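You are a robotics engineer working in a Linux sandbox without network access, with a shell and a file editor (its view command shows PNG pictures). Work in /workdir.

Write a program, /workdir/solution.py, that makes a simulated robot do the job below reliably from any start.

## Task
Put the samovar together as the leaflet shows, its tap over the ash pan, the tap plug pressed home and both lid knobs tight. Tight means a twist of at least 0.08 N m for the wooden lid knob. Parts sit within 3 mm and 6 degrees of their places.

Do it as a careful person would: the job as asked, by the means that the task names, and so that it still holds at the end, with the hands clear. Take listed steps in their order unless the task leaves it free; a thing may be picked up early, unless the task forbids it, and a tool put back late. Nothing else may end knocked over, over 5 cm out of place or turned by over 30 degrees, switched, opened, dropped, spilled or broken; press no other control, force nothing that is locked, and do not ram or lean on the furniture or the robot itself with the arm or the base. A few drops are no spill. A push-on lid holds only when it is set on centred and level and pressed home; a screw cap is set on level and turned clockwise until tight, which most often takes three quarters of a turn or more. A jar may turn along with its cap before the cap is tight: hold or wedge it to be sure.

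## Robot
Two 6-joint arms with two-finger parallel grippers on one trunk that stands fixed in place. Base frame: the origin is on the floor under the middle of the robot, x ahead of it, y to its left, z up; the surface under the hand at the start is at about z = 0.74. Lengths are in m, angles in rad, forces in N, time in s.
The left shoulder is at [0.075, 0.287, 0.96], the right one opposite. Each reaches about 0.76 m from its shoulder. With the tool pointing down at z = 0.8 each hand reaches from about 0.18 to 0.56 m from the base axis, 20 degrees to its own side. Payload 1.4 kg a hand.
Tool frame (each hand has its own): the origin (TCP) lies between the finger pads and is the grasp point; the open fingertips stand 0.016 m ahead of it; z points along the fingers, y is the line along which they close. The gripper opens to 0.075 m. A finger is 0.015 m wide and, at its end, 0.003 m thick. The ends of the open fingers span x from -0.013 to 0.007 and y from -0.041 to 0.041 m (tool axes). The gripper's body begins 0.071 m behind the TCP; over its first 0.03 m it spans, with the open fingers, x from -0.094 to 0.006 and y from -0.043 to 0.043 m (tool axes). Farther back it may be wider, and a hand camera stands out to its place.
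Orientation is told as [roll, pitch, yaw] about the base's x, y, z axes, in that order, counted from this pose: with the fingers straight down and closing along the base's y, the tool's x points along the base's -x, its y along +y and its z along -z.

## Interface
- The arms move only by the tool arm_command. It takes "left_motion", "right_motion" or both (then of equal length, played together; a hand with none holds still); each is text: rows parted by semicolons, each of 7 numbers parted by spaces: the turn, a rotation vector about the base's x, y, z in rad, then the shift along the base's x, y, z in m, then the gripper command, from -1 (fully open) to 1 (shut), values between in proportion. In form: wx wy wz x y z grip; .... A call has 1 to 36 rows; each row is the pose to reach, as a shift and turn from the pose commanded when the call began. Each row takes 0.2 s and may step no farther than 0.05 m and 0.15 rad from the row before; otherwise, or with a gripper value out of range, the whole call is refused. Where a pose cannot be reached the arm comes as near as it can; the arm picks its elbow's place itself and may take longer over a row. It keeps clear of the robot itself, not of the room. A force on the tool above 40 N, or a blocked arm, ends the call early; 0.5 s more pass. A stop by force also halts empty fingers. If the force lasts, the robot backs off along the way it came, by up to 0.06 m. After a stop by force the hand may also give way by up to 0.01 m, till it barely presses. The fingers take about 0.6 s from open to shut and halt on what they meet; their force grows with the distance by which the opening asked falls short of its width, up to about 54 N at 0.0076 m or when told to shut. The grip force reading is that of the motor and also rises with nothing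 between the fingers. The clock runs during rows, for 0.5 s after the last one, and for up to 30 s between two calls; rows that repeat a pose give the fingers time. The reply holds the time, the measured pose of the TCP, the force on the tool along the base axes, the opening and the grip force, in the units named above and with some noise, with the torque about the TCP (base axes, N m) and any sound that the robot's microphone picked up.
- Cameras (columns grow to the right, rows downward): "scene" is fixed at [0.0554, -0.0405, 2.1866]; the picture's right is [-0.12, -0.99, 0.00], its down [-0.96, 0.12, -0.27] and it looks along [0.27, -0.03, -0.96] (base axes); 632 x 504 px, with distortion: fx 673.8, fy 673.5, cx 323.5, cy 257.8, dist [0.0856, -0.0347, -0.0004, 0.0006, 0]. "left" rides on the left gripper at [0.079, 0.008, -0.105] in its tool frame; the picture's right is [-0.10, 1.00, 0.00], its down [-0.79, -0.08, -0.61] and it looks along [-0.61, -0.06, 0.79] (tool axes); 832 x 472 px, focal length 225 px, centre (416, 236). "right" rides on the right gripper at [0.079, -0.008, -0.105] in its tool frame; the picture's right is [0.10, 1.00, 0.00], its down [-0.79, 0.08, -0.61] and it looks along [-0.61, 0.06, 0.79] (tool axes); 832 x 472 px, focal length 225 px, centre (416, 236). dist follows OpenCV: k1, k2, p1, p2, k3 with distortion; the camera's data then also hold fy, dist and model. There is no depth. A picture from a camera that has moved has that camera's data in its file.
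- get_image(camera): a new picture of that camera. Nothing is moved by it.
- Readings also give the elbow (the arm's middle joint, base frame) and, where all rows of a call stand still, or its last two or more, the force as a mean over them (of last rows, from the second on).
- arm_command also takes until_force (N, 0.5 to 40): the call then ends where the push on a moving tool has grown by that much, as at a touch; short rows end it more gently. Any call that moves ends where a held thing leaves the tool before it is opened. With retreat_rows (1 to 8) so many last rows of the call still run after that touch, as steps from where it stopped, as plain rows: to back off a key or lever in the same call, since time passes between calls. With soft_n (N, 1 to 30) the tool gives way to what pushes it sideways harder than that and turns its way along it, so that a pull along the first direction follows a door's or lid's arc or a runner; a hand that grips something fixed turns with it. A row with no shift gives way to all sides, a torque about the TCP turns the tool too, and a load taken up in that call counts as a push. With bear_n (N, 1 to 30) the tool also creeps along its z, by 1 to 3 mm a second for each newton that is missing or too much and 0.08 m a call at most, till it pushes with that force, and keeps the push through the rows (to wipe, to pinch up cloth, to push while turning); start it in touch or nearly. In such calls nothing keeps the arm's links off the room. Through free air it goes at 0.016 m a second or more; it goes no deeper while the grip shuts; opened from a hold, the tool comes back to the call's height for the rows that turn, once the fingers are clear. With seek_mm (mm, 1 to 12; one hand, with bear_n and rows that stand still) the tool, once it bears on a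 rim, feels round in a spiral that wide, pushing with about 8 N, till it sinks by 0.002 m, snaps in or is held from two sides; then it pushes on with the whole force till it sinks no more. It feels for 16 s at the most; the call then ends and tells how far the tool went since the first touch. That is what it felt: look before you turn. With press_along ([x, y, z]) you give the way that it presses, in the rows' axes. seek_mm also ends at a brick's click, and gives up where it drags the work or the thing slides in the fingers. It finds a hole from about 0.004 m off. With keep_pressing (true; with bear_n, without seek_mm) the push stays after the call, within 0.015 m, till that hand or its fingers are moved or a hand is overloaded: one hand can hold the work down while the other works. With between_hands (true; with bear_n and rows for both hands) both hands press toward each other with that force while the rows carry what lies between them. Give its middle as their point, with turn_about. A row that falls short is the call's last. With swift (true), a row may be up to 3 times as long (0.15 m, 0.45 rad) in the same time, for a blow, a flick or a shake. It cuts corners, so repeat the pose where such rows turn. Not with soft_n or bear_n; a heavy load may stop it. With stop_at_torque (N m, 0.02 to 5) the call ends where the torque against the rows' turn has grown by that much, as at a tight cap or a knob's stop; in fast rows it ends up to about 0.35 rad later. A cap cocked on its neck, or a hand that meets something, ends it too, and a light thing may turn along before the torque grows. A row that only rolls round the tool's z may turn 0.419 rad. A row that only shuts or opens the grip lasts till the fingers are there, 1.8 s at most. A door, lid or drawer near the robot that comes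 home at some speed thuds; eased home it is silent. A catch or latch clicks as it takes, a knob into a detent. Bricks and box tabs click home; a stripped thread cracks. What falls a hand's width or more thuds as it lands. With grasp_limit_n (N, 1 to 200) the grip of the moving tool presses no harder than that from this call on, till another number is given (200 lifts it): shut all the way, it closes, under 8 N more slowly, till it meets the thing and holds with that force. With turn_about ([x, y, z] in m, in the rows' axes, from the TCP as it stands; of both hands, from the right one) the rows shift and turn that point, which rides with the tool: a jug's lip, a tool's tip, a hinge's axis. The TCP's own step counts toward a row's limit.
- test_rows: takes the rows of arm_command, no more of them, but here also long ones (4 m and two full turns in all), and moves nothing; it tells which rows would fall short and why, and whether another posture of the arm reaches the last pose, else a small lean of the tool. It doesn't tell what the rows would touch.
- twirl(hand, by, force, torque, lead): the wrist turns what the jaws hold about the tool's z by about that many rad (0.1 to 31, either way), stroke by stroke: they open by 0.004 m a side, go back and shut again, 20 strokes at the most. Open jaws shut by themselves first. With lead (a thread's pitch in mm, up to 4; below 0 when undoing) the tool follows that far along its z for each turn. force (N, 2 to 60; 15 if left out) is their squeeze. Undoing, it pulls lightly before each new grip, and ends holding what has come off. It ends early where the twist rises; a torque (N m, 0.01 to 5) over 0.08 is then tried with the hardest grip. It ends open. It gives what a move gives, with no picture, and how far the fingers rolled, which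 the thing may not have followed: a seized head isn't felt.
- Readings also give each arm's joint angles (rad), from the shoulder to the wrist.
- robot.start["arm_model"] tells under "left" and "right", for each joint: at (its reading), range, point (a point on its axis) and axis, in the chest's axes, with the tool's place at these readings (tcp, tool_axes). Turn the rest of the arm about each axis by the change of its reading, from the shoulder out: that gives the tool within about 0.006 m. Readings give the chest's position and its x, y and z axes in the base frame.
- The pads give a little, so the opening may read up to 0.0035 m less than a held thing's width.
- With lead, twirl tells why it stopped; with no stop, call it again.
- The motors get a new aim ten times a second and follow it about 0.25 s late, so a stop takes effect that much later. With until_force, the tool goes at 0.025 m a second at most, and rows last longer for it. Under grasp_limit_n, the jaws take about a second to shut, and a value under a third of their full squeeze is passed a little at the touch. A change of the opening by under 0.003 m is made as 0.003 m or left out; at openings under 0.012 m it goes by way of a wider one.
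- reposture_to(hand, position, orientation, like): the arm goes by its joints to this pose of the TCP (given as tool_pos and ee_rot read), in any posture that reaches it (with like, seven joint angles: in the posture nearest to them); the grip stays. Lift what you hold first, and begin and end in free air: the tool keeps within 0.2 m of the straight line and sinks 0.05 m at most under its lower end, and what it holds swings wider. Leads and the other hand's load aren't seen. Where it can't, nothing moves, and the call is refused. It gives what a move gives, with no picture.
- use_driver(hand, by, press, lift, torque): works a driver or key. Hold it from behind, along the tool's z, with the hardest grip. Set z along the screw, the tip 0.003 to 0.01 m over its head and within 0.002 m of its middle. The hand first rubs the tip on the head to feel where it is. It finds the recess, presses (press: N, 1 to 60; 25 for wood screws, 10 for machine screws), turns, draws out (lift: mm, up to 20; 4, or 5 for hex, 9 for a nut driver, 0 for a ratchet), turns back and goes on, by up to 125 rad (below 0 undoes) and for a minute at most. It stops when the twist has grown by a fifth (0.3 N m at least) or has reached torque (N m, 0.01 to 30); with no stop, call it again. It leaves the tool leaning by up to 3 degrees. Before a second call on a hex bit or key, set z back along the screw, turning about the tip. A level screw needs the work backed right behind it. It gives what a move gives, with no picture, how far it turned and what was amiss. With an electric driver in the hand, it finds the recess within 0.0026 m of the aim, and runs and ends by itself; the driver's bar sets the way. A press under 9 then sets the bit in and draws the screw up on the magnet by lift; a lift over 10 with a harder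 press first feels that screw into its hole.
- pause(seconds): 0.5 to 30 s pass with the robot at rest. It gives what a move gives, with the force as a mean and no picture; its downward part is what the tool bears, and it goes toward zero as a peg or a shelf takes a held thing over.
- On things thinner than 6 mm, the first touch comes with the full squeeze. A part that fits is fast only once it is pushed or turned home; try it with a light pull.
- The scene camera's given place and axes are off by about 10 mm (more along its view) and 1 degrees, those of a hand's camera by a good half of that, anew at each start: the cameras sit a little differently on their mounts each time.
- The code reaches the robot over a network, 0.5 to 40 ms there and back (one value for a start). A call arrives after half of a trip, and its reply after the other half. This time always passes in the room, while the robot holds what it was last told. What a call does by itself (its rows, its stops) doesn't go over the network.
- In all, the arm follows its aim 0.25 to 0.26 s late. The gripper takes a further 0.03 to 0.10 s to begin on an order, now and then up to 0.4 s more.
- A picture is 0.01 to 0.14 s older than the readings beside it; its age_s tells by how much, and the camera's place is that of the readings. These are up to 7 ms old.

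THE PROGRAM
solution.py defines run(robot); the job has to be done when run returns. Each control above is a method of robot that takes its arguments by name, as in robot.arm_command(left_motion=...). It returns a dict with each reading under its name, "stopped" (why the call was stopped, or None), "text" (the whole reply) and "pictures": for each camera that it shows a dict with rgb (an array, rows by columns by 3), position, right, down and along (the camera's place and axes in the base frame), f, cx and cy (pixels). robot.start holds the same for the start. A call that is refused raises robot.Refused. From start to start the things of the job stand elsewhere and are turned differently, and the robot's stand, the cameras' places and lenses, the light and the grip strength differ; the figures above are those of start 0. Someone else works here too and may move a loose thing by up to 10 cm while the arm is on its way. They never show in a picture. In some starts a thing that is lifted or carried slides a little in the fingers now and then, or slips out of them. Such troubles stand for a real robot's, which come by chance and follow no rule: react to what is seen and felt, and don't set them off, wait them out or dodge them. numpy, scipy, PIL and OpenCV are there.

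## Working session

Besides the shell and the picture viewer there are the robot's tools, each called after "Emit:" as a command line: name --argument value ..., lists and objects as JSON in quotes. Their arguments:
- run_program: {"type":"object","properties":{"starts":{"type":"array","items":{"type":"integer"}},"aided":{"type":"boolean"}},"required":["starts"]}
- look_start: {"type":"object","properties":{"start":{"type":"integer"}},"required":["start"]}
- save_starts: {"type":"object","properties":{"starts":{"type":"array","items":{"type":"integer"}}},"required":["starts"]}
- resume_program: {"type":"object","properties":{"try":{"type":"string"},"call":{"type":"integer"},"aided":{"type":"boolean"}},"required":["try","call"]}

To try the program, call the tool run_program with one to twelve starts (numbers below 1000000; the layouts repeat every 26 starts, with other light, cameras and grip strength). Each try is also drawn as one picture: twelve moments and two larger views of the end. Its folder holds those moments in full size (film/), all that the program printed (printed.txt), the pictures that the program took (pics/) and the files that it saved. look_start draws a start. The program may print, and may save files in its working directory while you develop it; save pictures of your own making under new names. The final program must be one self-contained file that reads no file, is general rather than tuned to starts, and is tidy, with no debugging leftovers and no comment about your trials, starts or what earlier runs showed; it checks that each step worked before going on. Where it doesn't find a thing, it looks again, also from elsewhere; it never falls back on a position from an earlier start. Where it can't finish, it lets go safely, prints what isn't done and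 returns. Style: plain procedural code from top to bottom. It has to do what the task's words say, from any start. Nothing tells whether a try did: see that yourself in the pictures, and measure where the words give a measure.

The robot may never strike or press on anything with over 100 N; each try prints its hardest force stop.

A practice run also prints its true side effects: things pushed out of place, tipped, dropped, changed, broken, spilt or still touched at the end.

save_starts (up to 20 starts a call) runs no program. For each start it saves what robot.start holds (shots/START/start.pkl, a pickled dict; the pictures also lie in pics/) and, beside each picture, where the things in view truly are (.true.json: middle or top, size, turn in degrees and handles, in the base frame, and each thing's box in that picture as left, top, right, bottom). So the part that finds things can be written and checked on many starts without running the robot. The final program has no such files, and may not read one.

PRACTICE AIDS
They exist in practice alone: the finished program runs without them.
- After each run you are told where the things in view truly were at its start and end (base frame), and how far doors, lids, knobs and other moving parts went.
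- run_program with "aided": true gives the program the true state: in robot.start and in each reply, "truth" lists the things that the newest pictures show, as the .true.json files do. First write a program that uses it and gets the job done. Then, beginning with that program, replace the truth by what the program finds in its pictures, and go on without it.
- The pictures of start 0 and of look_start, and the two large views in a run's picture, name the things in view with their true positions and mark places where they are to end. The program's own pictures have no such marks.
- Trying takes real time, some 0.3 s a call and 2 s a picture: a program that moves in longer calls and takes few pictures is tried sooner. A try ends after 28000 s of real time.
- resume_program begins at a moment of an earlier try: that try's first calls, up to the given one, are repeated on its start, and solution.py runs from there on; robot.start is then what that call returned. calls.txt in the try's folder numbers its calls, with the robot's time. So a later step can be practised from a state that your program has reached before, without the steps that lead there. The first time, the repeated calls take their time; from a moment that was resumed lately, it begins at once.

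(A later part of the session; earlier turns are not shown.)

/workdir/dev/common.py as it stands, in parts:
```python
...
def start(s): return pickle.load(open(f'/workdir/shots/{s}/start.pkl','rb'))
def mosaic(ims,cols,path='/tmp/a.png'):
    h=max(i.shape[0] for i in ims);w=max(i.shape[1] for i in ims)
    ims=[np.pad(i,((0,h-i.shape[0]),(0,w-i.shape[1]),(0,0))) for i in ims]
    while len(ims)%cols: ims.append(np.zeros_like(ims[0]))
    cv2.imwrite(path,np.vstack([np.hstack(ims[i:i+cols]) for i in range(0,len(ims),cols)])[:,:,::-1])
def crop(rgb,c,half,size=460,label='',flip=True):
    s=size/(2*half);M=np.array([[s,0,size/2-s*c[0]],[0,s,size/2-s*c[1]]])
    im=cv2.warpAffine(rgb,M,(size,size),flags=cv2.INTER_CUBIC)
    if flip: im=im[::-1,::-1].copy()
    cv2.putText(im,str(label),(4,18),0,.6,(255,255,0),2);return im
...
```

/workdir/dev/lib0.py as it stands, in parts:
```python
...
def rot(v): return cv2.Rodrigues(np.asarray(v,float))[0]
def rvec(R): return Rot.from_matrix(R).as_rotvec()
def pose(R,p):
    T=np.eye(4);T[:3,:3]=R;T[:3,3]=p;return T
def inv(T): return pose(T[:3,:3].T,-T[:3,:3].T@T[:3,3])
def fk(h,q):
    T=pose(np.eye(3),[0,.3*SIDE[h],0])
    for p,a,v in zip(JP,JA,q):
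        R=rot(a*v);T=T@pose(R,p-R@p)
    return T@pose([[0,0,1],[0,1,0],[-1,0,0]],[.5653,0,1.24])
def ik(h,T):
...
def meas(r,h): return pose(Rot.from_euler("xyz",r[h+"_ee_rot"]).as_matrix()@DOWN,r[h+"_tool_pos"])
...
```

```bash
cd /workdir/dev; cat > geo.py <<'E'
from lib0 import *
from scipy.spatial import ConvexHull
from scipy.optimize import least_squares
FOCAL, CENTRE = 224.9, np.array([415.5, 235.5])

def unit(v):
    return v / np.maximum(np.linalg.norm(v, axis=-1, keepdims=True), 1e-12)

def stations(length):
    n = int(np.clip(length / 0.0013, 1, 28 + length / 0.005))
    return (np.arange(n) + 0.5) / n

def lathe(colour, profile, smooth=(), at=(0, 0, 0), axis=(0, 0, 1)):
    rz, at, up = np.reshape(profile, (-1, 2)) / 1000, np.array(at) / 1000, unit(np.array(axis, float))
    ex = unit(np.cross([0.31, 0.95, 0.02], up))
    def out(share):
        return np.outer(np.cos(2 * np.pi * share), ex) + np.outer(np.sin(2 * np.pi * share), np.cross(up, ex))
    run = np.diff(rz, axis=0)
    face = unit(run[:, ::-1] * [1, -1])
    edges, cones = [], []
    for i, (r, z) in enumerate(rz):
        if r > 0:
            o = out(stations(2 * np.pi * r))
            a, b = face[max(i - 1, 0)], face[min(i, len(face) - 1)]
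            edges.append(np.c_[at + r * o + z * up, np.cross(up, o) * 2 * np.pi * r / len(o),
                               a[0] * o + a[1] * up, b[0] * o + b[1] * up, np.full(len(o), i not in smooth)])
    o, before, after = (out((np.arange(60) + d) / 60) for d in (0, -0.5, 0.5))
    for (r, z), (dr, dz), n in zip(rz, run, face):
        cones.append([*(at + z * up), *(up if dz >= 0 else -up), max(abs(dz), 2e-5), r, dr])
        if abs(dz) > 0.0005:
            along = stations(np.hypot(dr, dz))
            for s in along:
                edges.append(np.c_[at + (r + s * dr) * o + (z + s * dz) * up, (dr * o + dz * up) / len(along),
                                   n[0] * before + n[1] * up, n[0] * after + n[1] * up, np.zeros(60)])
    return {"colour": colour, "edges": np.vstack(edges), "cones": np.array(cones)}

def rod(colour, a, b, r):
    return lathe(colour, [r, 0, r, np.linalg.norm(np.subtract(b, a))], (0, 1), a, np.subtract(b, a))

def solid(colour, corners):
    hull = ConvexHull(np.array(corners) / 1000)
    edges = []
    pairs = {tuple(sorted(np.delete(hull.simplices[i], k))): (i, j) for i, row in enumerate(hull.neighbors) for k, j in enumerate(row)}
    for ends, (i, j) in sorted(pairs.items()):
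        n, m = hull.equations[[i, j], :3]
        if n @ m < 0.999:
            a, b = hull.points[list(ends)]
            along = stations(np.linalg.norm(b - a))
            edges += [[*(a + s * (b - a)), *((b - a) / len(along)), *n, *m, n @ m < 0.5] for s in along]
    return {"colour": colour, "edges": np.array(edges), "planes": np.unique(hull.equations.round(7), axis=0)}

def block(colour, xs, ys, zs):
    return solid(colour, [(x, y, z) for x in xs for y in ys for z in zs])

def join(*pieces):
    edges = np.vstack([p["edges"] for p in pieces])
    return {"pieces": pieces, "edges": edges, "piece": np.concatenate([np.full(len(p["edges"]), i) for i, p in enumerate(pieces)])}

def piece_hits(piece, eye, rays):
    with np.errstate(all="ignore"):
        if "planes" in piece:
            n, d = piece["planes"][:, :3], piece["planes"][:, 3]
            slope = rays @ n.T
            t = -(n @ eye + d) / slope
            enter, leave = np.where(slope < 0, t, 0).max(1), np.where(slope > 0, t, np.inf).min(1)
            return np.where(enter < leave, enter, np.inf)
        c = piece["cones"]
        e, up, height, r, k = eye - c[:, :3], c[:, 3:6], c[:, 6], c[:, 7], c[:, 8] / c[:, 6]
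        ez, dz = (e * up).sum(1), rays @ up.T
        a = (rays * rays).sum(1)[:, None] - (1 + k * k) * dz * dz
        b = rays @ e.T - (ez + k * (r + k * ez)) * dz
        root = np.sqrt(b * b - a * ((e * e).sum(1) - ez * ez - (r + k * ez) ** 2))
        t = np.array([-b - root, -b + root]) / a
        z = ez + t * dz
        return np.where((t > 0) & (z >= 0) & (z <= height), t, np.inf).min((0, 2))

def hits(shape, T, points):
    """Share of the way from the camera to each point (camera frame) at which each piece is met."""
    return np.array([piece_hits(p, inv(T)[:3, 3], points @ T[:3, :3]) for p in shape["pieces"]])

def apply(T, p):
    return p @ T[:3, :3].T + T[:3, 3]

def project(p):
    return p[..., :2] / np.maximum(p[..., 2:], 1e-3) * FOCAL + CENTRE

def inside(uv, border=3):
    return (np.abs(uv - CENTRE) < CENTRE - border).all(-1)

def visible_edges(shape, T, others=(), mask=None):
    e = shape["edges"]
    sight = e[:, :3] - inv(T)[:3, 3]
    a, b = (sight * e[:, 6:9]).sum(1) < 0, (sight * e[:, 9:12]).sum(1) < 0
    i = np.flatnonzero(np.where(e[:, 12] > 0, a | b, a != b))
    p = apply(T, e[i, :3] + 0.0004 * unit(e[i, 6:9] + e[i, 9:12]))
    ok = inside(project(p)); i, p = i[ok], p[ok]
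    if mask is not None:
        uv = project(p).round().astype(int); ok = mask[uv[:, 1], uv[:, 0]] == 0; i, p = i[ok], p[ok]
    for s, S in [(shape, T), *others]:
        if len(i):
            ok = hits(s, S, p).min(0) > 1; i, p = i[ok], p[ok]
    return i

def edge_pixels(e, T):
    p = apply(T, e[:, :3]); uv = project(p)
    step = project(apply(T, e[:, :3] + e[:, 3:6])) - uv
    return p, uv, unit(step[:, ::-1] * [1, -1]), np.linalg.norm(step, axis=1)

def gradients(rgb, blur=0.7):
    img = cv2.GaussianBlur(np.log(rgb.astype(np.float32) + 30), (0, 0), blur)
    img = img @ np.float32([[.333, .333, .333], [1, -1, 0], [.35, .35, -.7]]).T
    return [cv2.Sobel(img, -1, 1, 0, scale=1 / 8), cv2.Sobel(img, -1, 0, 1, scale=1 / 8)]

def sample(img, uv):
    return cv2.remap(img, uv.astype(np.float32), None, cv2.INTER_LINEAR)

def edge_peaks(grad, uv, normal, reach):
    s = np.arange(-reach - 1, reach + 2.0)
    at = uv[:, None] + s[:, None] * normal[:, None]
    g = np.linalg.norm(sum(sample(grad[k], at) * normal[:, k, None, None] for k in (0, 1)), axis=2)
    a, b, c = g[:, :-2], g[:, 1:-1], g[:, 2:]
    where = s[1:-1] + np.clip(0.5 * (c - a) / np.maximum(2 * b - a - c, 1e-9), -.5, .5)
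    return where, ((b > a) & (b >= c)) * np.clip(b - .008, 0, None) / (b + .05)

def pixel_jacobian(p, normal):
    """Pixels along the normal for a shift and turn (camera frame) of the points."""
    g = FOCAL / p[:, 2:] * np.c_[normal, -(normal * p[:, :2]).sum(1) / p[:, 2]]
    return np.c_[g, np.cross(p, g)]

def twist(x):
    return pose(rot(x[3:]), x[:3])
E
cat > shapes.py <<'E'
from geo import *
import geo, json, os
PAR = json.load(open('/workdir/dev/par.json')) if os.path.exists('/workdir/dev/par.json') else {}
USED = {}
def build(name):
    def v(k, d):
        USED.setdefault(name, {})[name + '.' + k] = 1
        return PAR.setdefault(name + '.' + k, float(d))
    if name == 'firebox':
        w, t, ro, ri, top = v('w', 60), v('top', 44), v('ro', 33), v('ri', 30), v('h', 56)
        sw = v('sw', 31)
        return join(block('iron', (-w, w), (-w, w), (v('bot', 8), t)), lathe('iron', [ro, t, ro, top]), lathe('steel', [ro, top, ri, top], (0, 1)), lathe('iron', [ri, top, ri, t + .1, v('hole', 22), t + .1]),
                    block('black', (-sw, sw), (-w - .1, -w + 5), (v('s0', 12), v('s1', 36))))
    if name == 'pan':
        w, b, f, h, k, z0 = v('w', 28), v('back', 61), v('front', -38), v('h', 20), v('wall', 2.5), v('z0', 0)
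        pw, hw = v('pw', 36), v('hw', 8)
        return join(block('steel', (-w, w), (f, b), (z0, z0 + 2)), block('steel', (-w, -w + k), (f, b), (z0, h)), block('steel', (w - k, w), (f, b), (z0, h)),
                    block('steel', (-w, w), (b - k, b), (z0, h)), block('steel', (-pw, pw), (v('p0', -41), f), (0, v('ph', 24))),
                    block('brown', (-hw, hw), (v('h0', -61), v('p0', -41)), (v('hz0', 6), v('hz1', 19))))
    if name == 'grate':
        r, t, p, h = v('r', 28.5), v('t', 5), v('peg', 5.5), v('h', 21)
        return join(lathe('iron', [0, 0, r, 0, r, t, p, t, p, h, 0, h]))
    if name == 'boiler':
        r, ri, h, c, ci, top = v('r', 68), v('ri', 65), v('rim', 136), v('c', 20), v('ci', 17), v('top', 172)
        hx, hz, hy, hl, ty, tz, tr = v('hx', 96), v('hz', 105), v('hy', 22), v('hl', 15), v('ty', -97), v('tz', 66), v('tr', 11)
        fl = v('floor', 40)
        return join(lathe('brass', [v('sk', 40), 0, v('sk', 40), v('skz', 28), v('r2', 66), v('z2', 45), r, v('z3', 60), r, h, ri, h, ri, v('z3', 60), v('rf', 36), fl, c, fl], (2, 3, 6, 7, 8)),
                    lathe('steel', [c, fl, c, top, ci, top, ci, 60], (0, 3)),
                    lathe('brass', [0, v('tz0', 44), tr, v('tz0', 44), tr, tz, v('ti', 6.5), tz, v('ti', 6.5), 50], (4,), (0, ty, 0)),
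                    rod('brass', (0, -66, v('pz', 55)), (0, ty + 10, v('pz', 55)), v('pr', 5.5)), rod('brass', (0, ty - 10, v('pz', 55)), (0, v('ny', -120), v('nz', 52)), v('nr', 4.5)),
                    *[rod('brown', (s * hx, -hl, hz), (s * hx, hl, hz), v('hr', 5.5)) for s in (-1, 1)],
                    *[rod('brass', (s * 64, y, v('hz0', 103)), (s * (hx - 3), y, hz), v('wr', 2.5)) for s in (-1, 1) for y in (-hy, hy)])
    if name == 'lid':
        r, c, ci, h, sx, sr, sh = v('r', 71.5), v('c', 26), v('ci', 22), v('h', 22), v('sx', 52), v('sr', 2.5), v('sh', 19)
        return join(lathe('brass', [63, 0, 63, v('z0', 6), r, v('z0', 6), r, v('z1', 9), c, v('z2', 11), c, h, ci, h, ci, v('z3', 8)]),
                    *[lathe('steel', [sr, 10, sr, sh, 0, sh], (0,), (s * sx, 0, 0)) for s in (-1, 1)])
    if name == 'crown':
        r, b, h, ri, l, hole = v('r', 31), v('b', 28), v('h', 38), v('ri', 28.5), v('ledge', 28), v('hole', 20)
        return join(lathe('steel', [b - 3, 0, b, 0, b, v('z1', 22), r, v('z2', 26), r, h, ri, h, ri, l, hole, v('l2', 28)]))
    if name == 'teapot':
        n, ni, h = v('n', 27), v('ni', 23), v('h', 77)
        hx, z0, z1, hr = v('hx', -73), v('hz0', 25), v('hz1', 57), v('hr', 4)
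        return join(lathe('blue', [v('foot', 26), 0, v('foot', 26), v('fz', 7), v('r0', 36), 13, v('r1', 42), 20, v('r2', 45), 27, v('r3', 46), 35, v('r4', 45), 43, v('r5', 42), 50, v('r6', 37), 57, n, v('nz', 67), n, h, ni, h, ni, v('nz2', 66), 40, 40, 0, 8], (*range(2, 9), 13)),
                    rod('black', (-40, 0, v('hz2', 56)), (hx + 8, 0, z1), hr), rod('black', (hx, 0, z1 - 7), (v('hx2', -71), 0, z0 + 7), hr), rod('black', (-44, 0, v('hz3', 22)), (hx + 10, 0, z0), hr),
                    rod('blue', (44, 0, v('s0', 28)), (57, 0, v('s1', 36)), v('sr0', 6)), rod('blue', (v('s2', 60), 0, 40), (v('s3', 68), 0, 57), v('sr1', 4.5)), rod('blue', (70, 0, v('s4', 60)), (77, 0, v('s5', 65)), v('sr2', 3)))
    if name == 'strainer':
        r, h, ri = v('r', 27.5), v('h', 33), v('ri', 19.5)
        return join(lathe('steel', [0, 0, v('b', 20), 0, v('b2', 21.5), v('z1', 31), r, v('z1', 31), r, h, ri, h, v('bi', 18), 2, 0, 2]))
    if name == 'cap':
        r, k, h, z = v('r', 27), v('k', 6), v('h', 29), v('z2', 15)
        return join(lathe('blue', [17, 0, 17, v('z0', 6), r, v('z0', 6), v('r1', 26), v('z1', 8), k, z], (3,)), lathe('black', [k, z, k, h - 1, k - 1, h, 0, h], (2,)))
    if name == 'plug':
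        r, w, t, z, h = v('r', 5.5), v('w', 13.5), v('t', 3), v('zm', 38), v('h', 50)
        return join(lathe('brass', [0, 0, r, 0, r, v('sh', 25), 0, v('sh', 25)]), solid('brass', [(s * x, y, z) for s in (-1, 1) for y in (-t, t) for x, z in ((v('xb', 3), 26), (w, z - 1.5), (w, z + 1.5), (v('xt', 2), h))]))
    if name == 'knob':
        r, n, h = v('r', 12), v('n', 8.5), v('h', 22)
        return join(lathe('brown', [0, 0, n, 0, n, v('z0', 6), r, v('z1', 12), r, v('z2', 19), v('rt', 9), h, 0, h], (2, 3, 5)))
    if name == 'block':
        r, h = v('r', 24), v('h', 16)
        return join(lathe('wood', [r, 0, r, h, v('ri', 6.5), h, v('ri', 6.5), 4], (3,)))
NAMES = {'samovar firebox': 'firebox', 'ash pan': 'pan', 'fire grate': 'grate', 'brass boiler': 'boiler', 'boiler lid': 'lid', 'teapot crown': 'crown', 'enamel teapot': 'teapot', 'tea strainer': 'strainer', 'enamel teapot lid': 'cap', 'tap plug': 'plug', 'wooden lid knob': 'knob', 'key block': 'block'}
SHAPES = {n: build(n) for n in NAMES.values()}
OFFS = {'boiler': [0, .0275, 0], 'teapot': [-.001, 0, 0]}
def true_pose(t):
    R = rot([0, 0, np.radians(t['yaw'])]); n = NAMES[t['name']]
    return pose(R, np.array([*t['centre'][:2], t['foot_top_z'][0]]) + R @ OFFS.get(n, [0, 0, 0]))
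E
cat > ba0.py <<'E'
# rough true camera poses from the truth boxes
from shapes import *
from common import *
V=[]
for run in ['003_start0','005_start1','005_start5','005_start14']:
    L=pickle.load(open(f'../runs/{run}/log.pkl','rb'))
    for i,l in enumerate(L):
        if l[0]!='pic' or l[1]=='scene' or l[2]=='leaflet': continue
        h=l[1];p=l[3]['pictures'][h];C=pose(np.array([p['right'],p['down'],p['along']]).T,p['position']);C[:3,:3]=Rot.from_matrix(C[:3,:3]).as_matrix()
        V.append(dict(run=run,h=h,rgb=p['rgb'],C0=C,M=meas(l[4],h),cmd=L[i-1][2],truth=[t for t in l[3]['truth'] if t['name'] in NAMES]))
print(len(V),V[0]['truth'][0])
pickle.dump(V,open('/tmp/V.pkl','wb'))
E
python3 ba0.py; ls ../runs/005_start1/pics | head -12
```

```text
000_left.json
000_left.png
000_right.json
000_right.png
000_scene.json
000_scene.png
005_left.json
005_left.png
007_left.json
007_left.png
010_left.json
010_left.pngTraceback (most recent call last):
  File "/workdir/dev/ba0.py", line 2, in <module>
    from shapes import *
  File "/workdir/dev/shapes.py", line 62, in <module>
    SHAPES = {n: build(n) for n in NAMES.values()}
                 ~~~~~^^^
  File "/workdir/dev/shapes.py", line 54, in build
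    return join(lathe('brass', [0, 0, r, 0, r, v('sh', 25), 0, v('sh', 25)]), solid('brass', [(s * x, y, z) for s in (-1, 1) for y in (-t, t) for x, z in ((v('xb', 3), 26), (w, z - 1.5), (w, z + 1.5), (v('xt', 2), h))]))
                                                                                                                                                                                 ^
UnboundLocalError: cannot access local variable 'z' where it is not associated with a value
```

```bash
cd /workdir/dev; sed -i 's/\[(s \* x, y, z) for s in (-1, 1) for y in (-t, t) for x, z in/[(s * x, y, u) for s in (-1, 1) for y in (-t, t) for x, u in/' shapes.py; python3 ba0.py; cat > g0.py <<'E'
from common import *
ims=[]
for h in ('left','right'):
    for s in (2,7):
        a=start(s)['pictures'][h]['rgb'][180:472,200:640];a=(255*(a/255)**.5).astype('u1');a=cv2.resize(a,None,fx=2.1,fy=2.1,interpolation=cv2.INTER_CUBIC)
        ims.append(a)
mosaic(ims,2)
E
python3 g0.py
```

```text
251 {'name': 'samovar firebox', 'centre': [0.51, -0.035, 0.768], 'size': [0.12, 0.12, 0.056], 'yaw': -98.0, 'tilt': 0, 'foot_top_z': [0.74, 0.796]}
```

View /tmp/a.png

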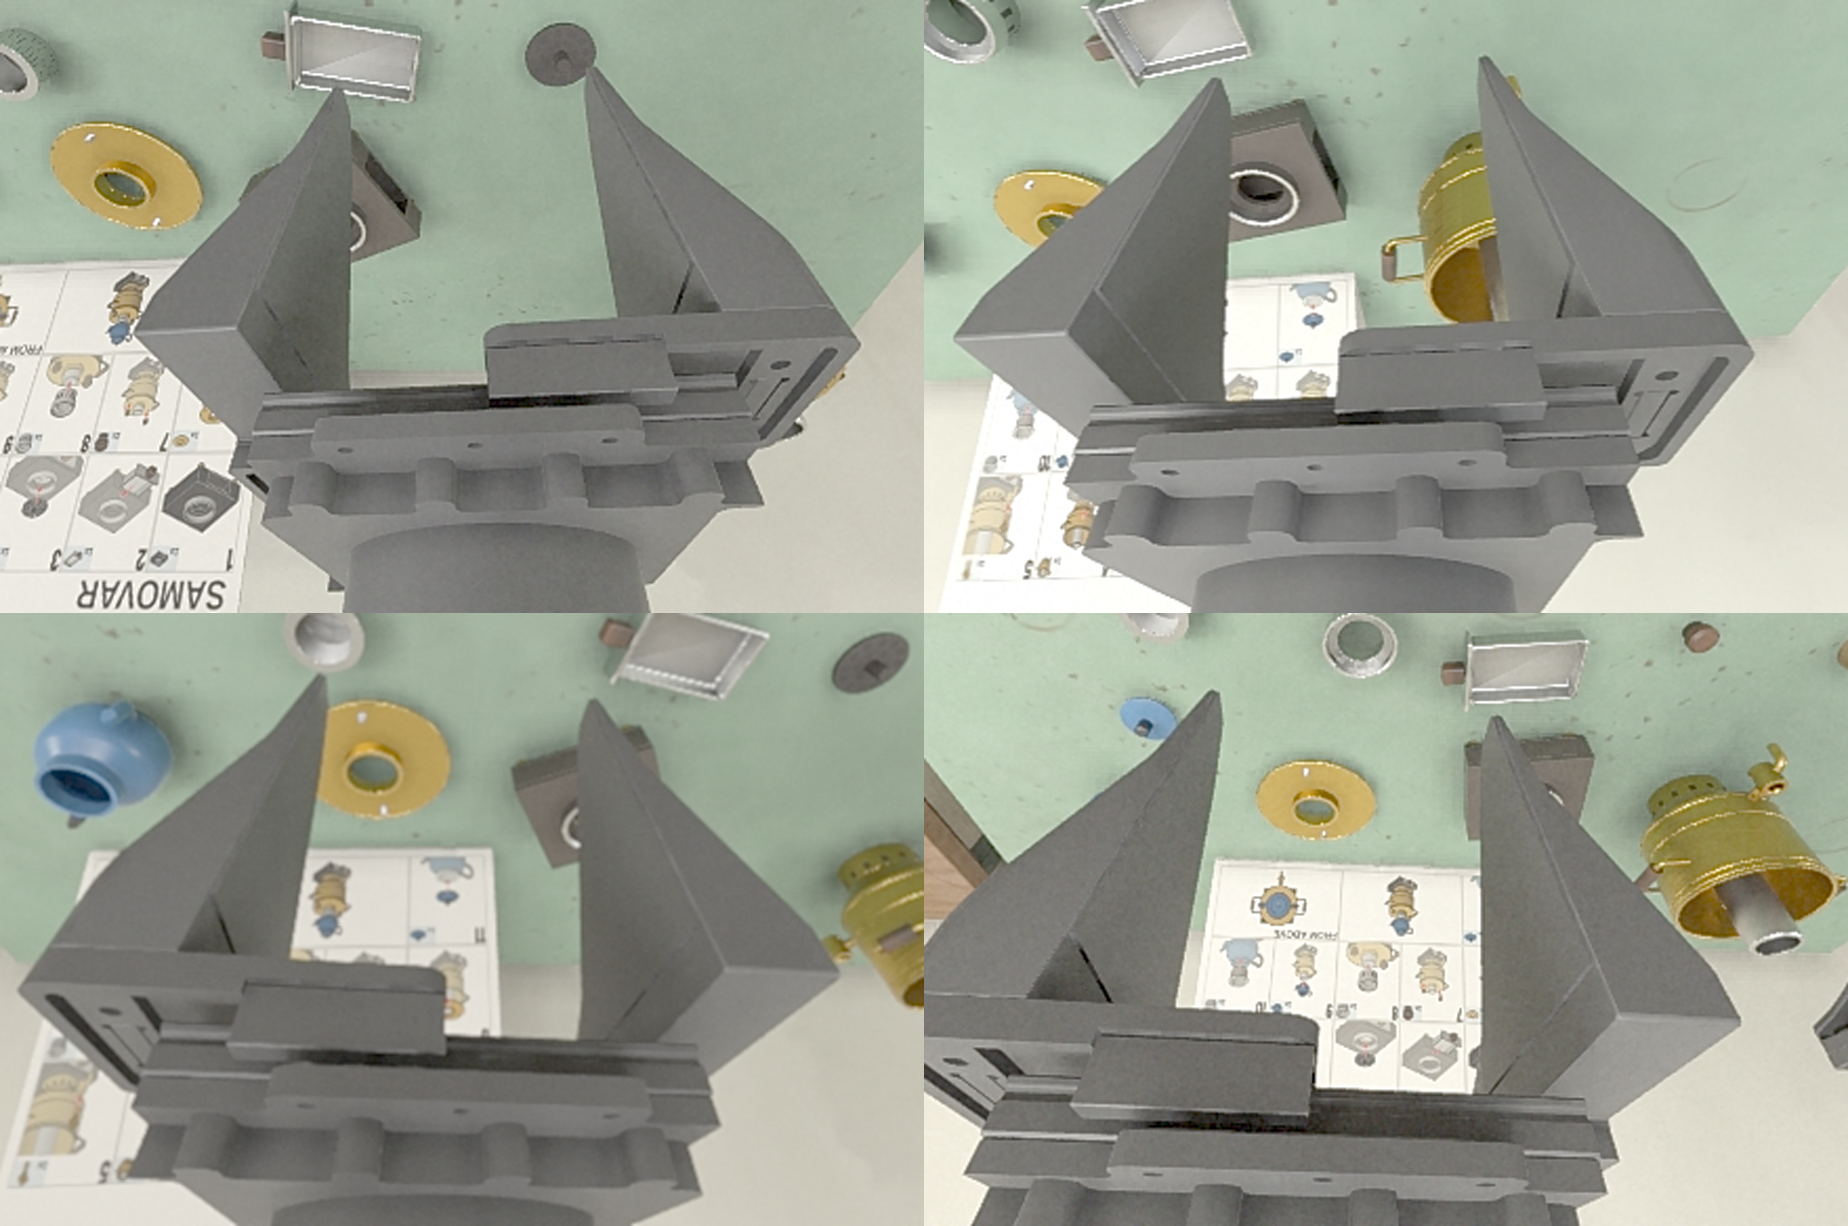

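```bash
cd /workdir/dev; cat > bal.py <<'E'
from shapes import *
from common import *
def overlay(rgb,items,mask=None,s=1,gamma=.75):
    im=cv2.resize((255*(rgb/255)**gamma).astype('u1'),None,fx=s,fy=s,interpolation=cv2.INTER_CUBIC)
    for sh,T in items:
        i=visible_edges(sh,T,(),mask)
        for u in (project(apply(T,sh['edges'][i,:3]))+.5)*s-.5: cv2.circle(im,tuple(np.round(u).astype(int).tolist()),0 if s<2 else 1,(255,0,0),-1)
    return im
def near(items,k):
    T=items[k][1];c=T[:3,3]
    return [(s,S) for j,(s,S) in enumerate(items) if j!=k and np.linalg.norm(np.cross(unit(c),S[:3,3]))<.05+1.3*np.abs(s['edges'][:,:3]).max() and np.linalg.norm(S[:3,3])<np.linalg.norm(c)+.05]
def world_edges(v,C):
    items=[(SHAPES[NAMES[t['name']]],inv(C)@true_pose(t)) for t in v['truth']];E=[]
    for k,(sh,T) in enumerate(items):
        e=sh['edges'][visible_edges(sh,T,near(items,k),v['mask'])];W=C@T
        E.append(np.c_[apply(W,e[:,:3]),e[:,3:6]@W[:3,:3].T])
    return np.vstack(E)
def match(grad,uv,n,sig):
    where,st=edge_peaks(grad,uv,n,int(np.ceil(2.5*sig+.5)));w=st**2*np.exp(-.5*(where/sig)**2);tot=w.sum(1)
    return (w*where).sum(1)/(tot+1e-12),tot/(tot+.15)
E
cat > ba1.py <<'E'
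from bal import *
V=pickle.load(open('/tmp/V.pkl','rb'))
for key in sorted({(v['run'],v['h']) for v in V}):
    G=[v for v in V if (v['run'],v['h'])==key];h=key[1]
    a=np.percentile([v['rgb'][:,:,1] for v in G],70,axis=0);m=(a<85).astype('u1');m[:185]=0
    m=cv2.dilate(cv2.morphologyEx(m,cv2.MORPH_CLOSE,np.ones((25,25))),np.ones((7,7)))
    H=np.diag(1/np.r_[[.04]*6,[.005]*3,[.01]*3]**2);b=np.zeros(12)
    for k,v in enumerate(sorted(G,key=lambda v:-len(v['truth'])-v['M'][2,3]*30)):
        v['mask']=m;grad=gradients(v['rgb']);q=ik(h,v['M']);K=inv(v['M'])@v['C0']
        model=lambda x:fk(h,q+x[:6])@K@twist(x[6:])
        C=model(np.linalg.solve(H,b));e=world_edges(v,C)
        gb=gradients(v['rgb'],1.5);es=e[::max(1,len(e)//300)]
        for span,step in ([(.11,.011)] if k<4 else [(.033,.011)]):
            g=np.arange(-span,span+1e-6,step);Rs=Rot.from_rotvec(np.stack(np.meshgrid(g,g,g),-1).reshape(-1,3)).as_matrix()
            p,uv,n,L=edge_pixels(es,inv(C));U=project(np.einsum('kij,nj->kni',Rs,p))
            s=np.linalg.norm(sum(sample(gb[i],U)*n[None,:,i,None] for i in (0,1)),axis=2);s=((s/(s+.04))*np.minimum(L,1.)).sum(1)
            C=C@pose(Rs[s.argmax()].T,[0,0,0])
        for sig in (4,3,3,2,2,1.5,1.5,1,1,1,.8,.8):
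            if sig in (4,1.5): e=world_edges(v,C)
            p,uv,n,L=edge_pixels(e,inv(C));d,w=match(grad,uv,n,sig);w=w*np.minimum(L,2);J=pixel_jacobian(p,n)
            A=J.T@(J*w[:,None]);x=np.linalg.solve(A+np.diag([1e5]*3+[1e3]*3),J.T@(w*d));C=C@inv(twist(1.5*x))
        v['C']=C;v['score']=w.sum()/np.minimum(L,2).sum()
        def err(x): D=inv(C)@model(x);return np.r_[D[:3,3]/.003,rvec(D[:3,:3])/.008]
        J=np.array([(err(np.eye(12)[i]*1e-4)-err(np.zeros(12)))/1e-4 for i in range(12)]).T
        H+=J.T@J;b-=J.T@err(np.zeros(12))
    print(key,np.linalg.solve(H,b)*1e3,np.round([v['score'] for v in G],2))
pickle.dump(V,open('/tmp/V.pkl','wb'))
mosaic([overlay(v['rgb'],[(SHAPES[NAMES[t['name']]],inv(v['C'])@true_pose(t)) for t in v['truth']],v['mask']) for v in [V[i] for i in (9,43,70,170)]],2)
E
time python3 ba1.py
```

```text
('003_start0', 'left') [  5.3314 -28.6457  53.6565 -65.9846  40.6471  10.7356  -4.0876   0.5889  -9.3249 -13.2265   6.4386   8.4716] [0.56 0.52 0.54 0.44 0.51 0.6  0.54 0.56 0.53 0.49 0.59 0.56 0.54 0.7  0.51 0.42 0.55 0.44 0.52 0.59 0.53 0.55 0.48 0.55 0.6  0.59 0.55 0.51 0.59 0.55 0.52
 0.52 0.49 0.52]
('003_start0', 'right') [  3.3691  55.8958 -89.5807 127.4929  19.1612 -24.7319  -3.4269  -4.3953   1.4921   1.5018  -0.3543  -0.511 ] [0.52 0.46 0.43 0.4  0.42 0.5  0.44 0.48 0.44 0.46 0.45 0.19 0.47 0.38 0.26 0.49 0.15 0.5  0.28 0.41 0.49 0.43 0.45 0.45 0.4 ]
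('005_start1', 'left') [ -5.2137 -11.5889  21.4229 -26.4516  -8.4046  -2.8358   4.169    0.6879   0.2775  -0.7549   7.7014   3.1607] [0.5  0.62 0.52 0.61 0.59 0.57 0.59 0.59 0.56 0.6  0.58 0.56 0.56 0.53 0.58 0.58 0.53 0.56 0.53 0.57 0.53 0.48 0.58 0.55 0.58 0.57 0.58 0.5  0.57 0.56 0.57
 0.56]
('005_start1', 'right') [  2.5213 -19.7072  26.4795 -26.1169  -3.7125  -3.3354   0.2467  -5.0864  12.3924   0.4782   5.643    4.1469] [0.59 0.56 0.57 0.59 0.56 0.55 0.54 0.55 0.54 0.52 0.54 0.47 0.56 0.56 0.5  0.54 0.56 0.58 0.52 0.56 0.53 0.57 0.52 0.58 0.59 0.51 0.58 0.52 0.54 0.56 0.53
 0.52]
('005_start14', 'left') [  1.3703 -32.9479  49.278  -54.3698  21.9184 -50.409   -6.8276   3.2049   5.1951   0.915   -8.8198  -6.2282] [0.57 0.63 0.54 0.62 0.62 0.64 0.59 0.54 0.59 0.56 0.6  0.57 0.57 0.48 0.52 0.58 0.62 0.61 0.59 0.55 0.6  0.55 0.59 0.57 0.59 0.6  0.61 0.57 0.59 0.53 0.6
 0.6 ]
('005_start14', 'right') [ 19.7704  25.9053 -18.5586  29.5765  54.2449  41.3441   2.0761   3.2235  -9.6086   4.1032  -1.053    1.3319] [0.52 0.48 0.5  0.52 0.52 0.52 0.53 0.5  0.45 0.46 0.46 0.54 0.49 0.52 0.57 0.45 0.51 0.54 0.51 0.49 0.51 0.52 0.51 0.48 0.48 0.53 0.55 0.53 0.54 0.52 0.53
 0.46]
('005_start5', 'left') [-12.4976   8.1881  -3.9449  20.329  -48.0686 -12.1885   0.2435   2.8645  -7.1007  11.6345   0.2147  -1.0217] [0.54 0.55 0.55 0.58 0.57 0.59 0.56 0.61 0.6  0.54 0.57 0.61 0.58 0.63 0.59 0.65 0.49 0.6  0.56 0.5  0.58 0.56 0.59 0.63 0.67 0.63 0.58 0.63 0.53 0.56 0.55
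 0.56]
('005_start5', 'right') [  4.1188  -7.3929  17.3884 -18.6656  -2.5622 -37.7284   1.7356   6.54    10.1985  -0.0027  -6.0888  -9.654 ] [0.66 0.57 0.61 0.58 0.54 0.55 0.57 0.58 0.59 0.56 0.49 0.57 0.61 0.64 0.58 0.52 0.57 0.54 0.58 0.57 0.62 0.49 0.61 0.61 0.62 0.57 0.6  0.61 0.49 0.52 0.52
 0.61]
real	0m54.911s
user	0m53.328s
sys	0m3.096s
```

View /tmp/a.png

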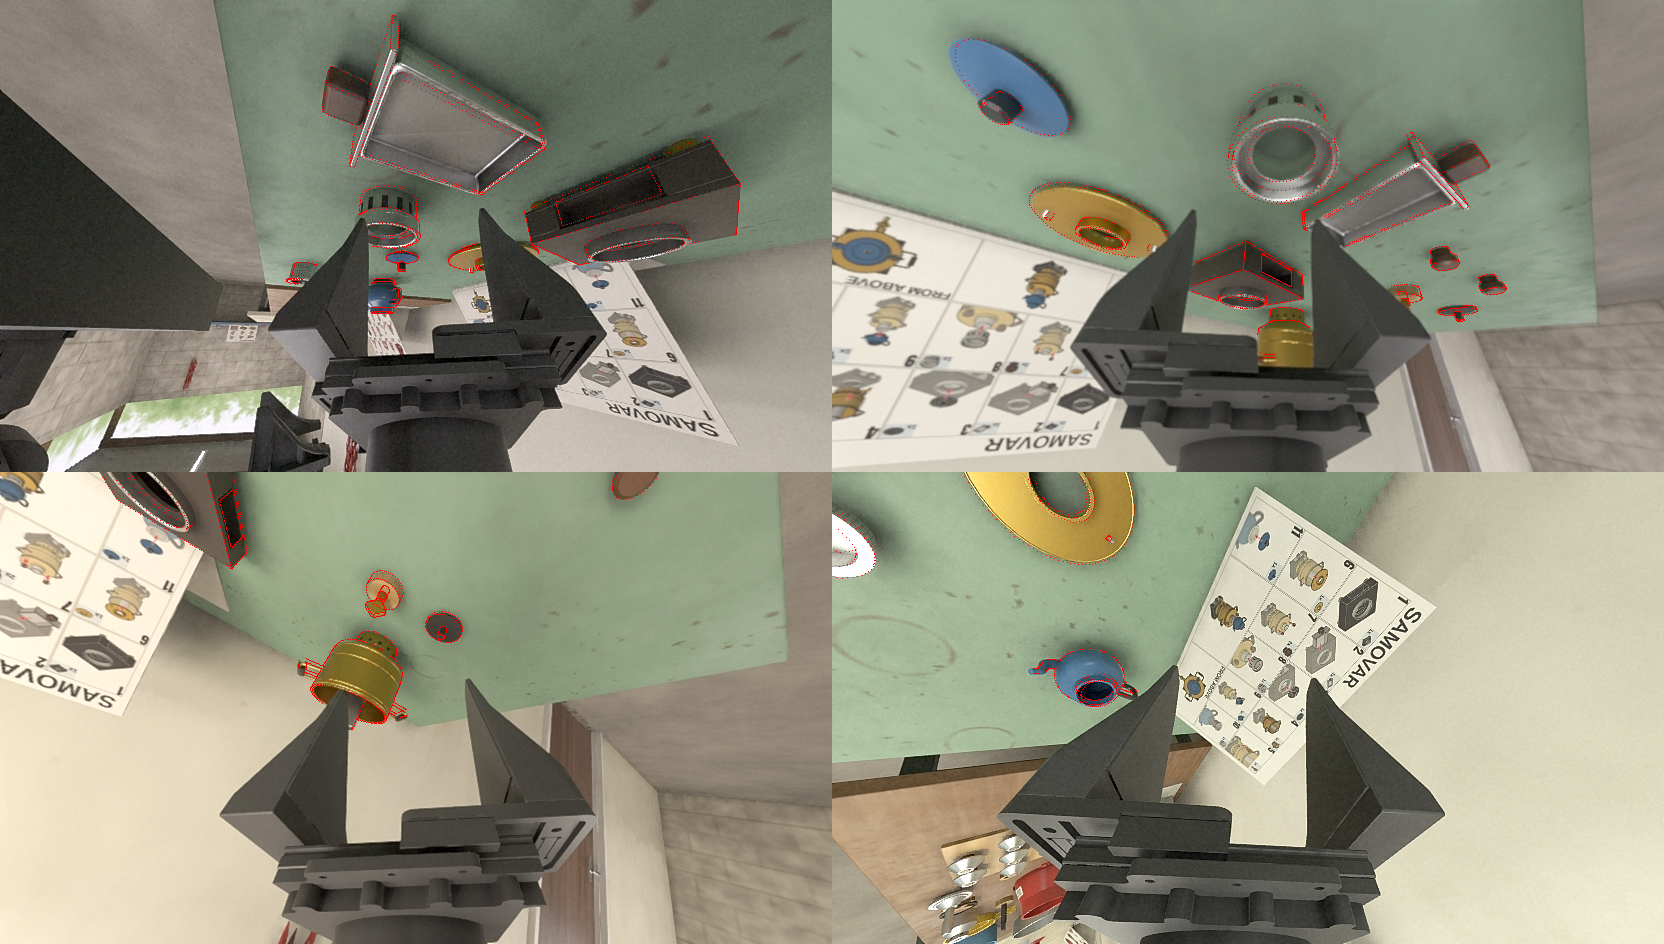

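```bash
cd /workdir/dev; cat > ba2.py <<'E'
from bal import *
import shapes,geo,sys
V=pickle.load(open('/tmp/V.pkl','rb'))
orig=geo.stations
def build_d(n):
    rec=[]
    def r(l): rec.append(orig(l));return rec[-1]
    geo.stations=r;s=build(n);D={}
    for k in USED[n]:
        it=iter(rec);geo.stations=lambda l:next(it);PAR[k]+=.001
        try:
            d=(build(n)['edges'][:,:3]-s['edges'][:,:3])/1e-6
            d[np.abs(d).max(1)>5]=0
        except Exception as ex: d=np.zeros((len(s['edges']),3));print('x',k)
        D[k]=d;PAR[k]-=.001
    geo.stations=orig;SHAPES[n]=s;return D
keys=[k for n in SHAPES for k in USED[n]];ki={k:i for i,k in enumerate(keys)}
okey=lambda v,t:(v['run'],t['name'],tuple(t['centre']))
OB={okey(v,t):true_pose(t) for v in V for t in v['truth']};OB0=dict(OB)
if os.path.exists('/tmp/OB.pkl'): OB.update({k:T for k,T in pickle.load(open('/tmp/OB.pkl','rb')).items() if k in OB})
oi={k:len(keys)+3+3*i for i,k in enumerate(OB)};N=len(keys)+3+3*len(OB)
for sig in map(float,sys.argv[1:]):
    DD={n:build_d(n) for n in SHAPES};H=np.zeros((N,N));b=np.zeros(N);back=[]
    for v in V:
        grad=gradients(v['rgb']);C=v['C'];items=[(SHAPES[NAMES[t['name']]],inv(C)@OB[okey(v,t)]) for t in v['truth']]
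        A=np.zeros((N+6,N+6));a=np.zeros(N+6);sw=sl=0
        for k,((sh,T),t) in enumerate(zip(items,v['truth'])):
            i=visible_edges(sh,T,near(items,k),v['mask'])
            if len(i)<5: continue
            n_=NAMES[t['name']];e=sh['edges'][i];p,uv,n,L=edge_pixels(e,T);d,w=match(grad,uv,n,sig);w=w*np.minimum(L,2);J=pixel_jacobian(p,n);sw+=w.sum();sl+=np.minimum(L,2).sum()
            w=w*np.clip(.15/np.linalg.norm(p,axis=1),0,1)
            go=J[:,:3]@T[:3,:3];gw=J[:,:3]@C[:3,:3].T
            F=np.c_[np.array([(go*DD[n_][k][i]).sum(1) for k in USED[n_]]).T,n,(n*(uv-CENTRE)).sum(1)/FOCAL,gw[:,:2],np.cross(e[:,:3],go)[:,2],J]
            idx=[ki[k] for k in USED[n_]]+[len(keys)+j for j in range(3)]+[oi[okey(v,t)]+j for j in range(3)]+list(range(N,N+6))
            A[np.ix_(idx,idx)]+=F.T@(F*w[:,None]);a[idx]+=F.T@(w*d)
        v['score']=sw/sl;v['info']=A[N:,N:].copy();G=np.linalg.inv(A[N:,N:]+np.diag([1e5]*3+[1e3]*3));back.append((G@a[N:],G@A[N:,:N]))
        if v['score']>.3: H+=A[:N,:N]-A[:N,N:]@back[-1][1];b+=a[:N]-A[:N,N:]@back[-1][0]
    K=len(keys);H[range(K),range(K)]+=1e7
    for k,i in oi.items():
        w=np.array([1e9,1e9,3e6]) if NAMES[k[1]] not in OFFS else np.array([1e6,1e6,3e6]);r=np.r_[(OB0[k]-OB[k])[:2,3],rvec(OB0[k][:3,:3]@OB[k][:3,:3].T)[2]]
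        H[range(i,i+3),range(i,i+3)]+=w;b[i:i+3]+=w*r
    print(sig,'intr',np.linalg.solve(H,b)[K:K+3],np.mean([v['score'] for v in V]))
    H[range(K,K+3),range(K,K+3)]+=1e12;x=np.linalg.solve(H,b);g=1.6
    for k in keys: PAR[k]+=1000*g*x[ki[k]]
    for k,i in oi.items(): OB[k]=pose(rot([0,0,x[i+2]*g])@OB[k][:3,:3],OB[k][:3,3]+[g*x[i],g*x[i+1],0])
    for v,(u,B) in zip(V,back): v['C']=v['C']@inv(twist(g*(u-B@x)))
for n in SHAPES: print(n,' '.join('%s=%.1f'%(k.split('.')[1],PAR[k]) for k in USED[n]))
for k in OB:
    if NAMES[k[1]] in OFFS: print(k,(inv(OB0[k])@OB[k])[:3,3]*1e3)
json.dump(PAR,open('par.json','w'));pickle.dump(V,open('/tmp/V.pkl','wb'));pickle.dump(OB,open('/tmp/OB.pkl','wb'))
E
cat > v2.py <<'E'
from bal import *
import sys
V=pickle.load(open('/tmp/V.pkl','rb'));OB=pickle.load(open('/tmp/OB.pkl','rb'));ims=[]
for arg in sys.argv[1:]:
    name,cnt=arg.split(':');c=[]
    for j,v in enumerate(V):
        for t in v['truth']:
            if NAMES[t['name']]!=name or v['score']<.3: continue
            p=apply(inv(v['C']),np.array(t['centre']));uv=project(p);r=FOCAL*max(t['size'])*.5/p[2]
            if not inside(uv,r*.7) or cv2.blur(v['mask']*1.,(int(r*1.5)+1,)*2)[int(uv[1]),int(uv[0])]>.1: continue
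            el=(v['C'][2,3]-t['centre'][2])/np.linalg.norm(p);c.append((p[2]*(.5+el),j,uv,r,inv(v['C'])@OB[v['run'],t['name'],tuple(t['centre'])]))
    for _,j,uv,r,T in sorted(c,key=lambda x:x[0])[:int(cnt)]:
        half=r*1.35+4;S=460;im=crop((255*(V[j]['rgb']/255)**.7).astype('u1'),uv,half,S,flip=False);sh=SHAPES[name]
        for u in (project(apply(T,sh['edges'][visible_edges(sh,T),:3]))-uv)*S/2/half+S/2: cv2.circle(im,tuple(np.round(u).astype(int).tolist()),1,(255,0,0),-1)
        im=im[::-1,::-1].copy();cv2.putText(im,str(j),(4,18),0,.6,(255,255,0),2);ims.append(im)
mosaic(ims,4)
E
time python3 ba2.py 3 3 2.5 2.5 2 2 1.5 1.5 1.2 1 1; python3 v2.py firebox:2 pan:2 grate:1 boiler:2 lid:1 crown:2 teapot:2 strainer:1 cap:1 plug:1 knob:1
```

```text
3.0 intr [ 0.0596 -0.2549 -0.6228] 0.772663128455565
3.0 intr [ 0.0164 -0.1796 -0.4024] 0.7926398251207338
2.5 intr [ 0.0202  0.0441 -0.1327] 0.7810974561947897
2.5 intr [ 0.0422 -0.0783 -0.2386] 0.77574076902506
2.0 intr [ 0.0636 -0.0381 -0.1348] 0.7586402996936841
2.0 intr [ 0.0736 -0.078  -0.156 ] 0.7581547089360919
1.5 intr [ 0.0626 -0.0553 -0.1045] 0.7354482118808089
1.5 intr [ 0.0422 -0.0441 -0.097 ] 0.733440852023861
1.2 intr [ 0.0344 -0.0278 -0.0597] 0.7133174622547112
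1.0 intr [ 0.0358 -0.0475 -0.0451] 0.6843920010240718
1.0 intr [ 0.0347 -0.0631 -0.0743] 0.6890657304360479
firebox w=59.9 top=42.4 ro=31.8 ri=33.2 h=53.9 sw=33.0 bot=9.4 hole=20.6 s0=11.9 s1=37.0
pan w=29.7 back=59.3 front=-38.8 h=17.2 wall=0.0 z0=-1.6 pw=35.9 hw=8.3 p0=-39.0 ph=20.9 h0=-60.4 hz0=6.1 hz1=18.0
grate r=28.4 t=3.7 peg=5.6 h=19.5
boiler r=67.2 ri=64.5 rim=134.3 c=22.0 ci=17.4 top=171.1 hx=94.9 hz=111.6 hy=24.7 hl=15.0 ty=-93.6 tz=66.9 tr=10.8 floor=40.0 sk=40.1 skz=23.3 r2=68.3 z2=51.7 z3=60.7 rf=36.0 tz0=44.1 ti=6.0 pz=54.3 pr=1.8 ny=-120.6 nz=54.8 nr=1.9 hr=6.2 hz0=106.6 wr=0.0
lid r=69.1 c=22.4 ci=23.9 h=18.7 sx=53.5 sr=-0.0 sh=15.2 z0=7.6 z1=7.8 z2=8.3 z3=5.2
crown r=28.5 b=25.9 h=34.8 ri=28.4 ledge=34.6 hole=18.6 z1=20.8 z2=21.1 l2=26.7
teapot n=23.2 ni=23.8 h=76.1 hx=-71.6 hz0=28.0 hz1=59.4 hr=4.0 foot=24.9 fz=8.4 r0=33.6 r1=41.5 r2=44.6 r3=44.3 r4=43.9 r5=41.9 r6=35.7 nz=62.6 nz2=63.7 hz2=57.2 hx2=-71.8 hz3=26.5 s0=30.7 s1=38.4 sr0=6.7 s2=59.4 s3=63.3 sr1=5.1 s4=63.5 s5=67.2 sr2=3.9
strainer r=28.2 h=32.0 ri=19.6 b=21.9 b2=23.5 z1=32.6 bi=20.2
cap r=27.2 k=6.7 h=26.7 z2=14.5 z0=7.1 r1=27.6 z1=6.2
plug r=5.4 w=13.0 t=2.7 zm=37.0 h=48.9 sh=23.3 xb=6.5 xt=2.0
knob r=12.0 n=9.0 h=20.8 z0=1.9 z1=12.2 z2=17.9 rt=9.3
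block r=22.0 h=15.2 ri=6.2
('003_start0', 'brass boiler', (0.623, 0.202, 0.826)) [ 0.0949 -2.0422  0.    ]
('003_start0', 'enamel teapot', (0.459, -0.499, 0.778)) [ 1.6509 -0.6847  0.    ]
('005_start1', 'brass boiler', (0.7, 0.339, 0.826)) [ 0.0186 -1.1053  0.    ]
('005_start1', 'enamel teapot', (0.509, -0.436, 0.778)) [ 1.8183 -0.6158  0.    ]
('005_start5', 'brass boiler', (0.625, 0.283, 0.826)) [ 0.3634 -1.1968  0.    ]
('005_start5', 'enamel teapot', (0.541, -0.392, 0.778)) [1.739  0.2592 0.    ]
('005_start14', 'brass boiler', (0.618, 0.226, 0.826)) [-0.008  -1.5214  0.    ]
('005_start14', 'enamel teapot', (0.554, -0.371, 0.778)) [1.4489 0.3847 0.    ]
('005_start14', 'enamel teapot', (0.549, -0.429, 0.778)) [1.9157 0.4449 0.    ]
real	2m5.235s
user	3m14.470s
sys	0m1.782s
```

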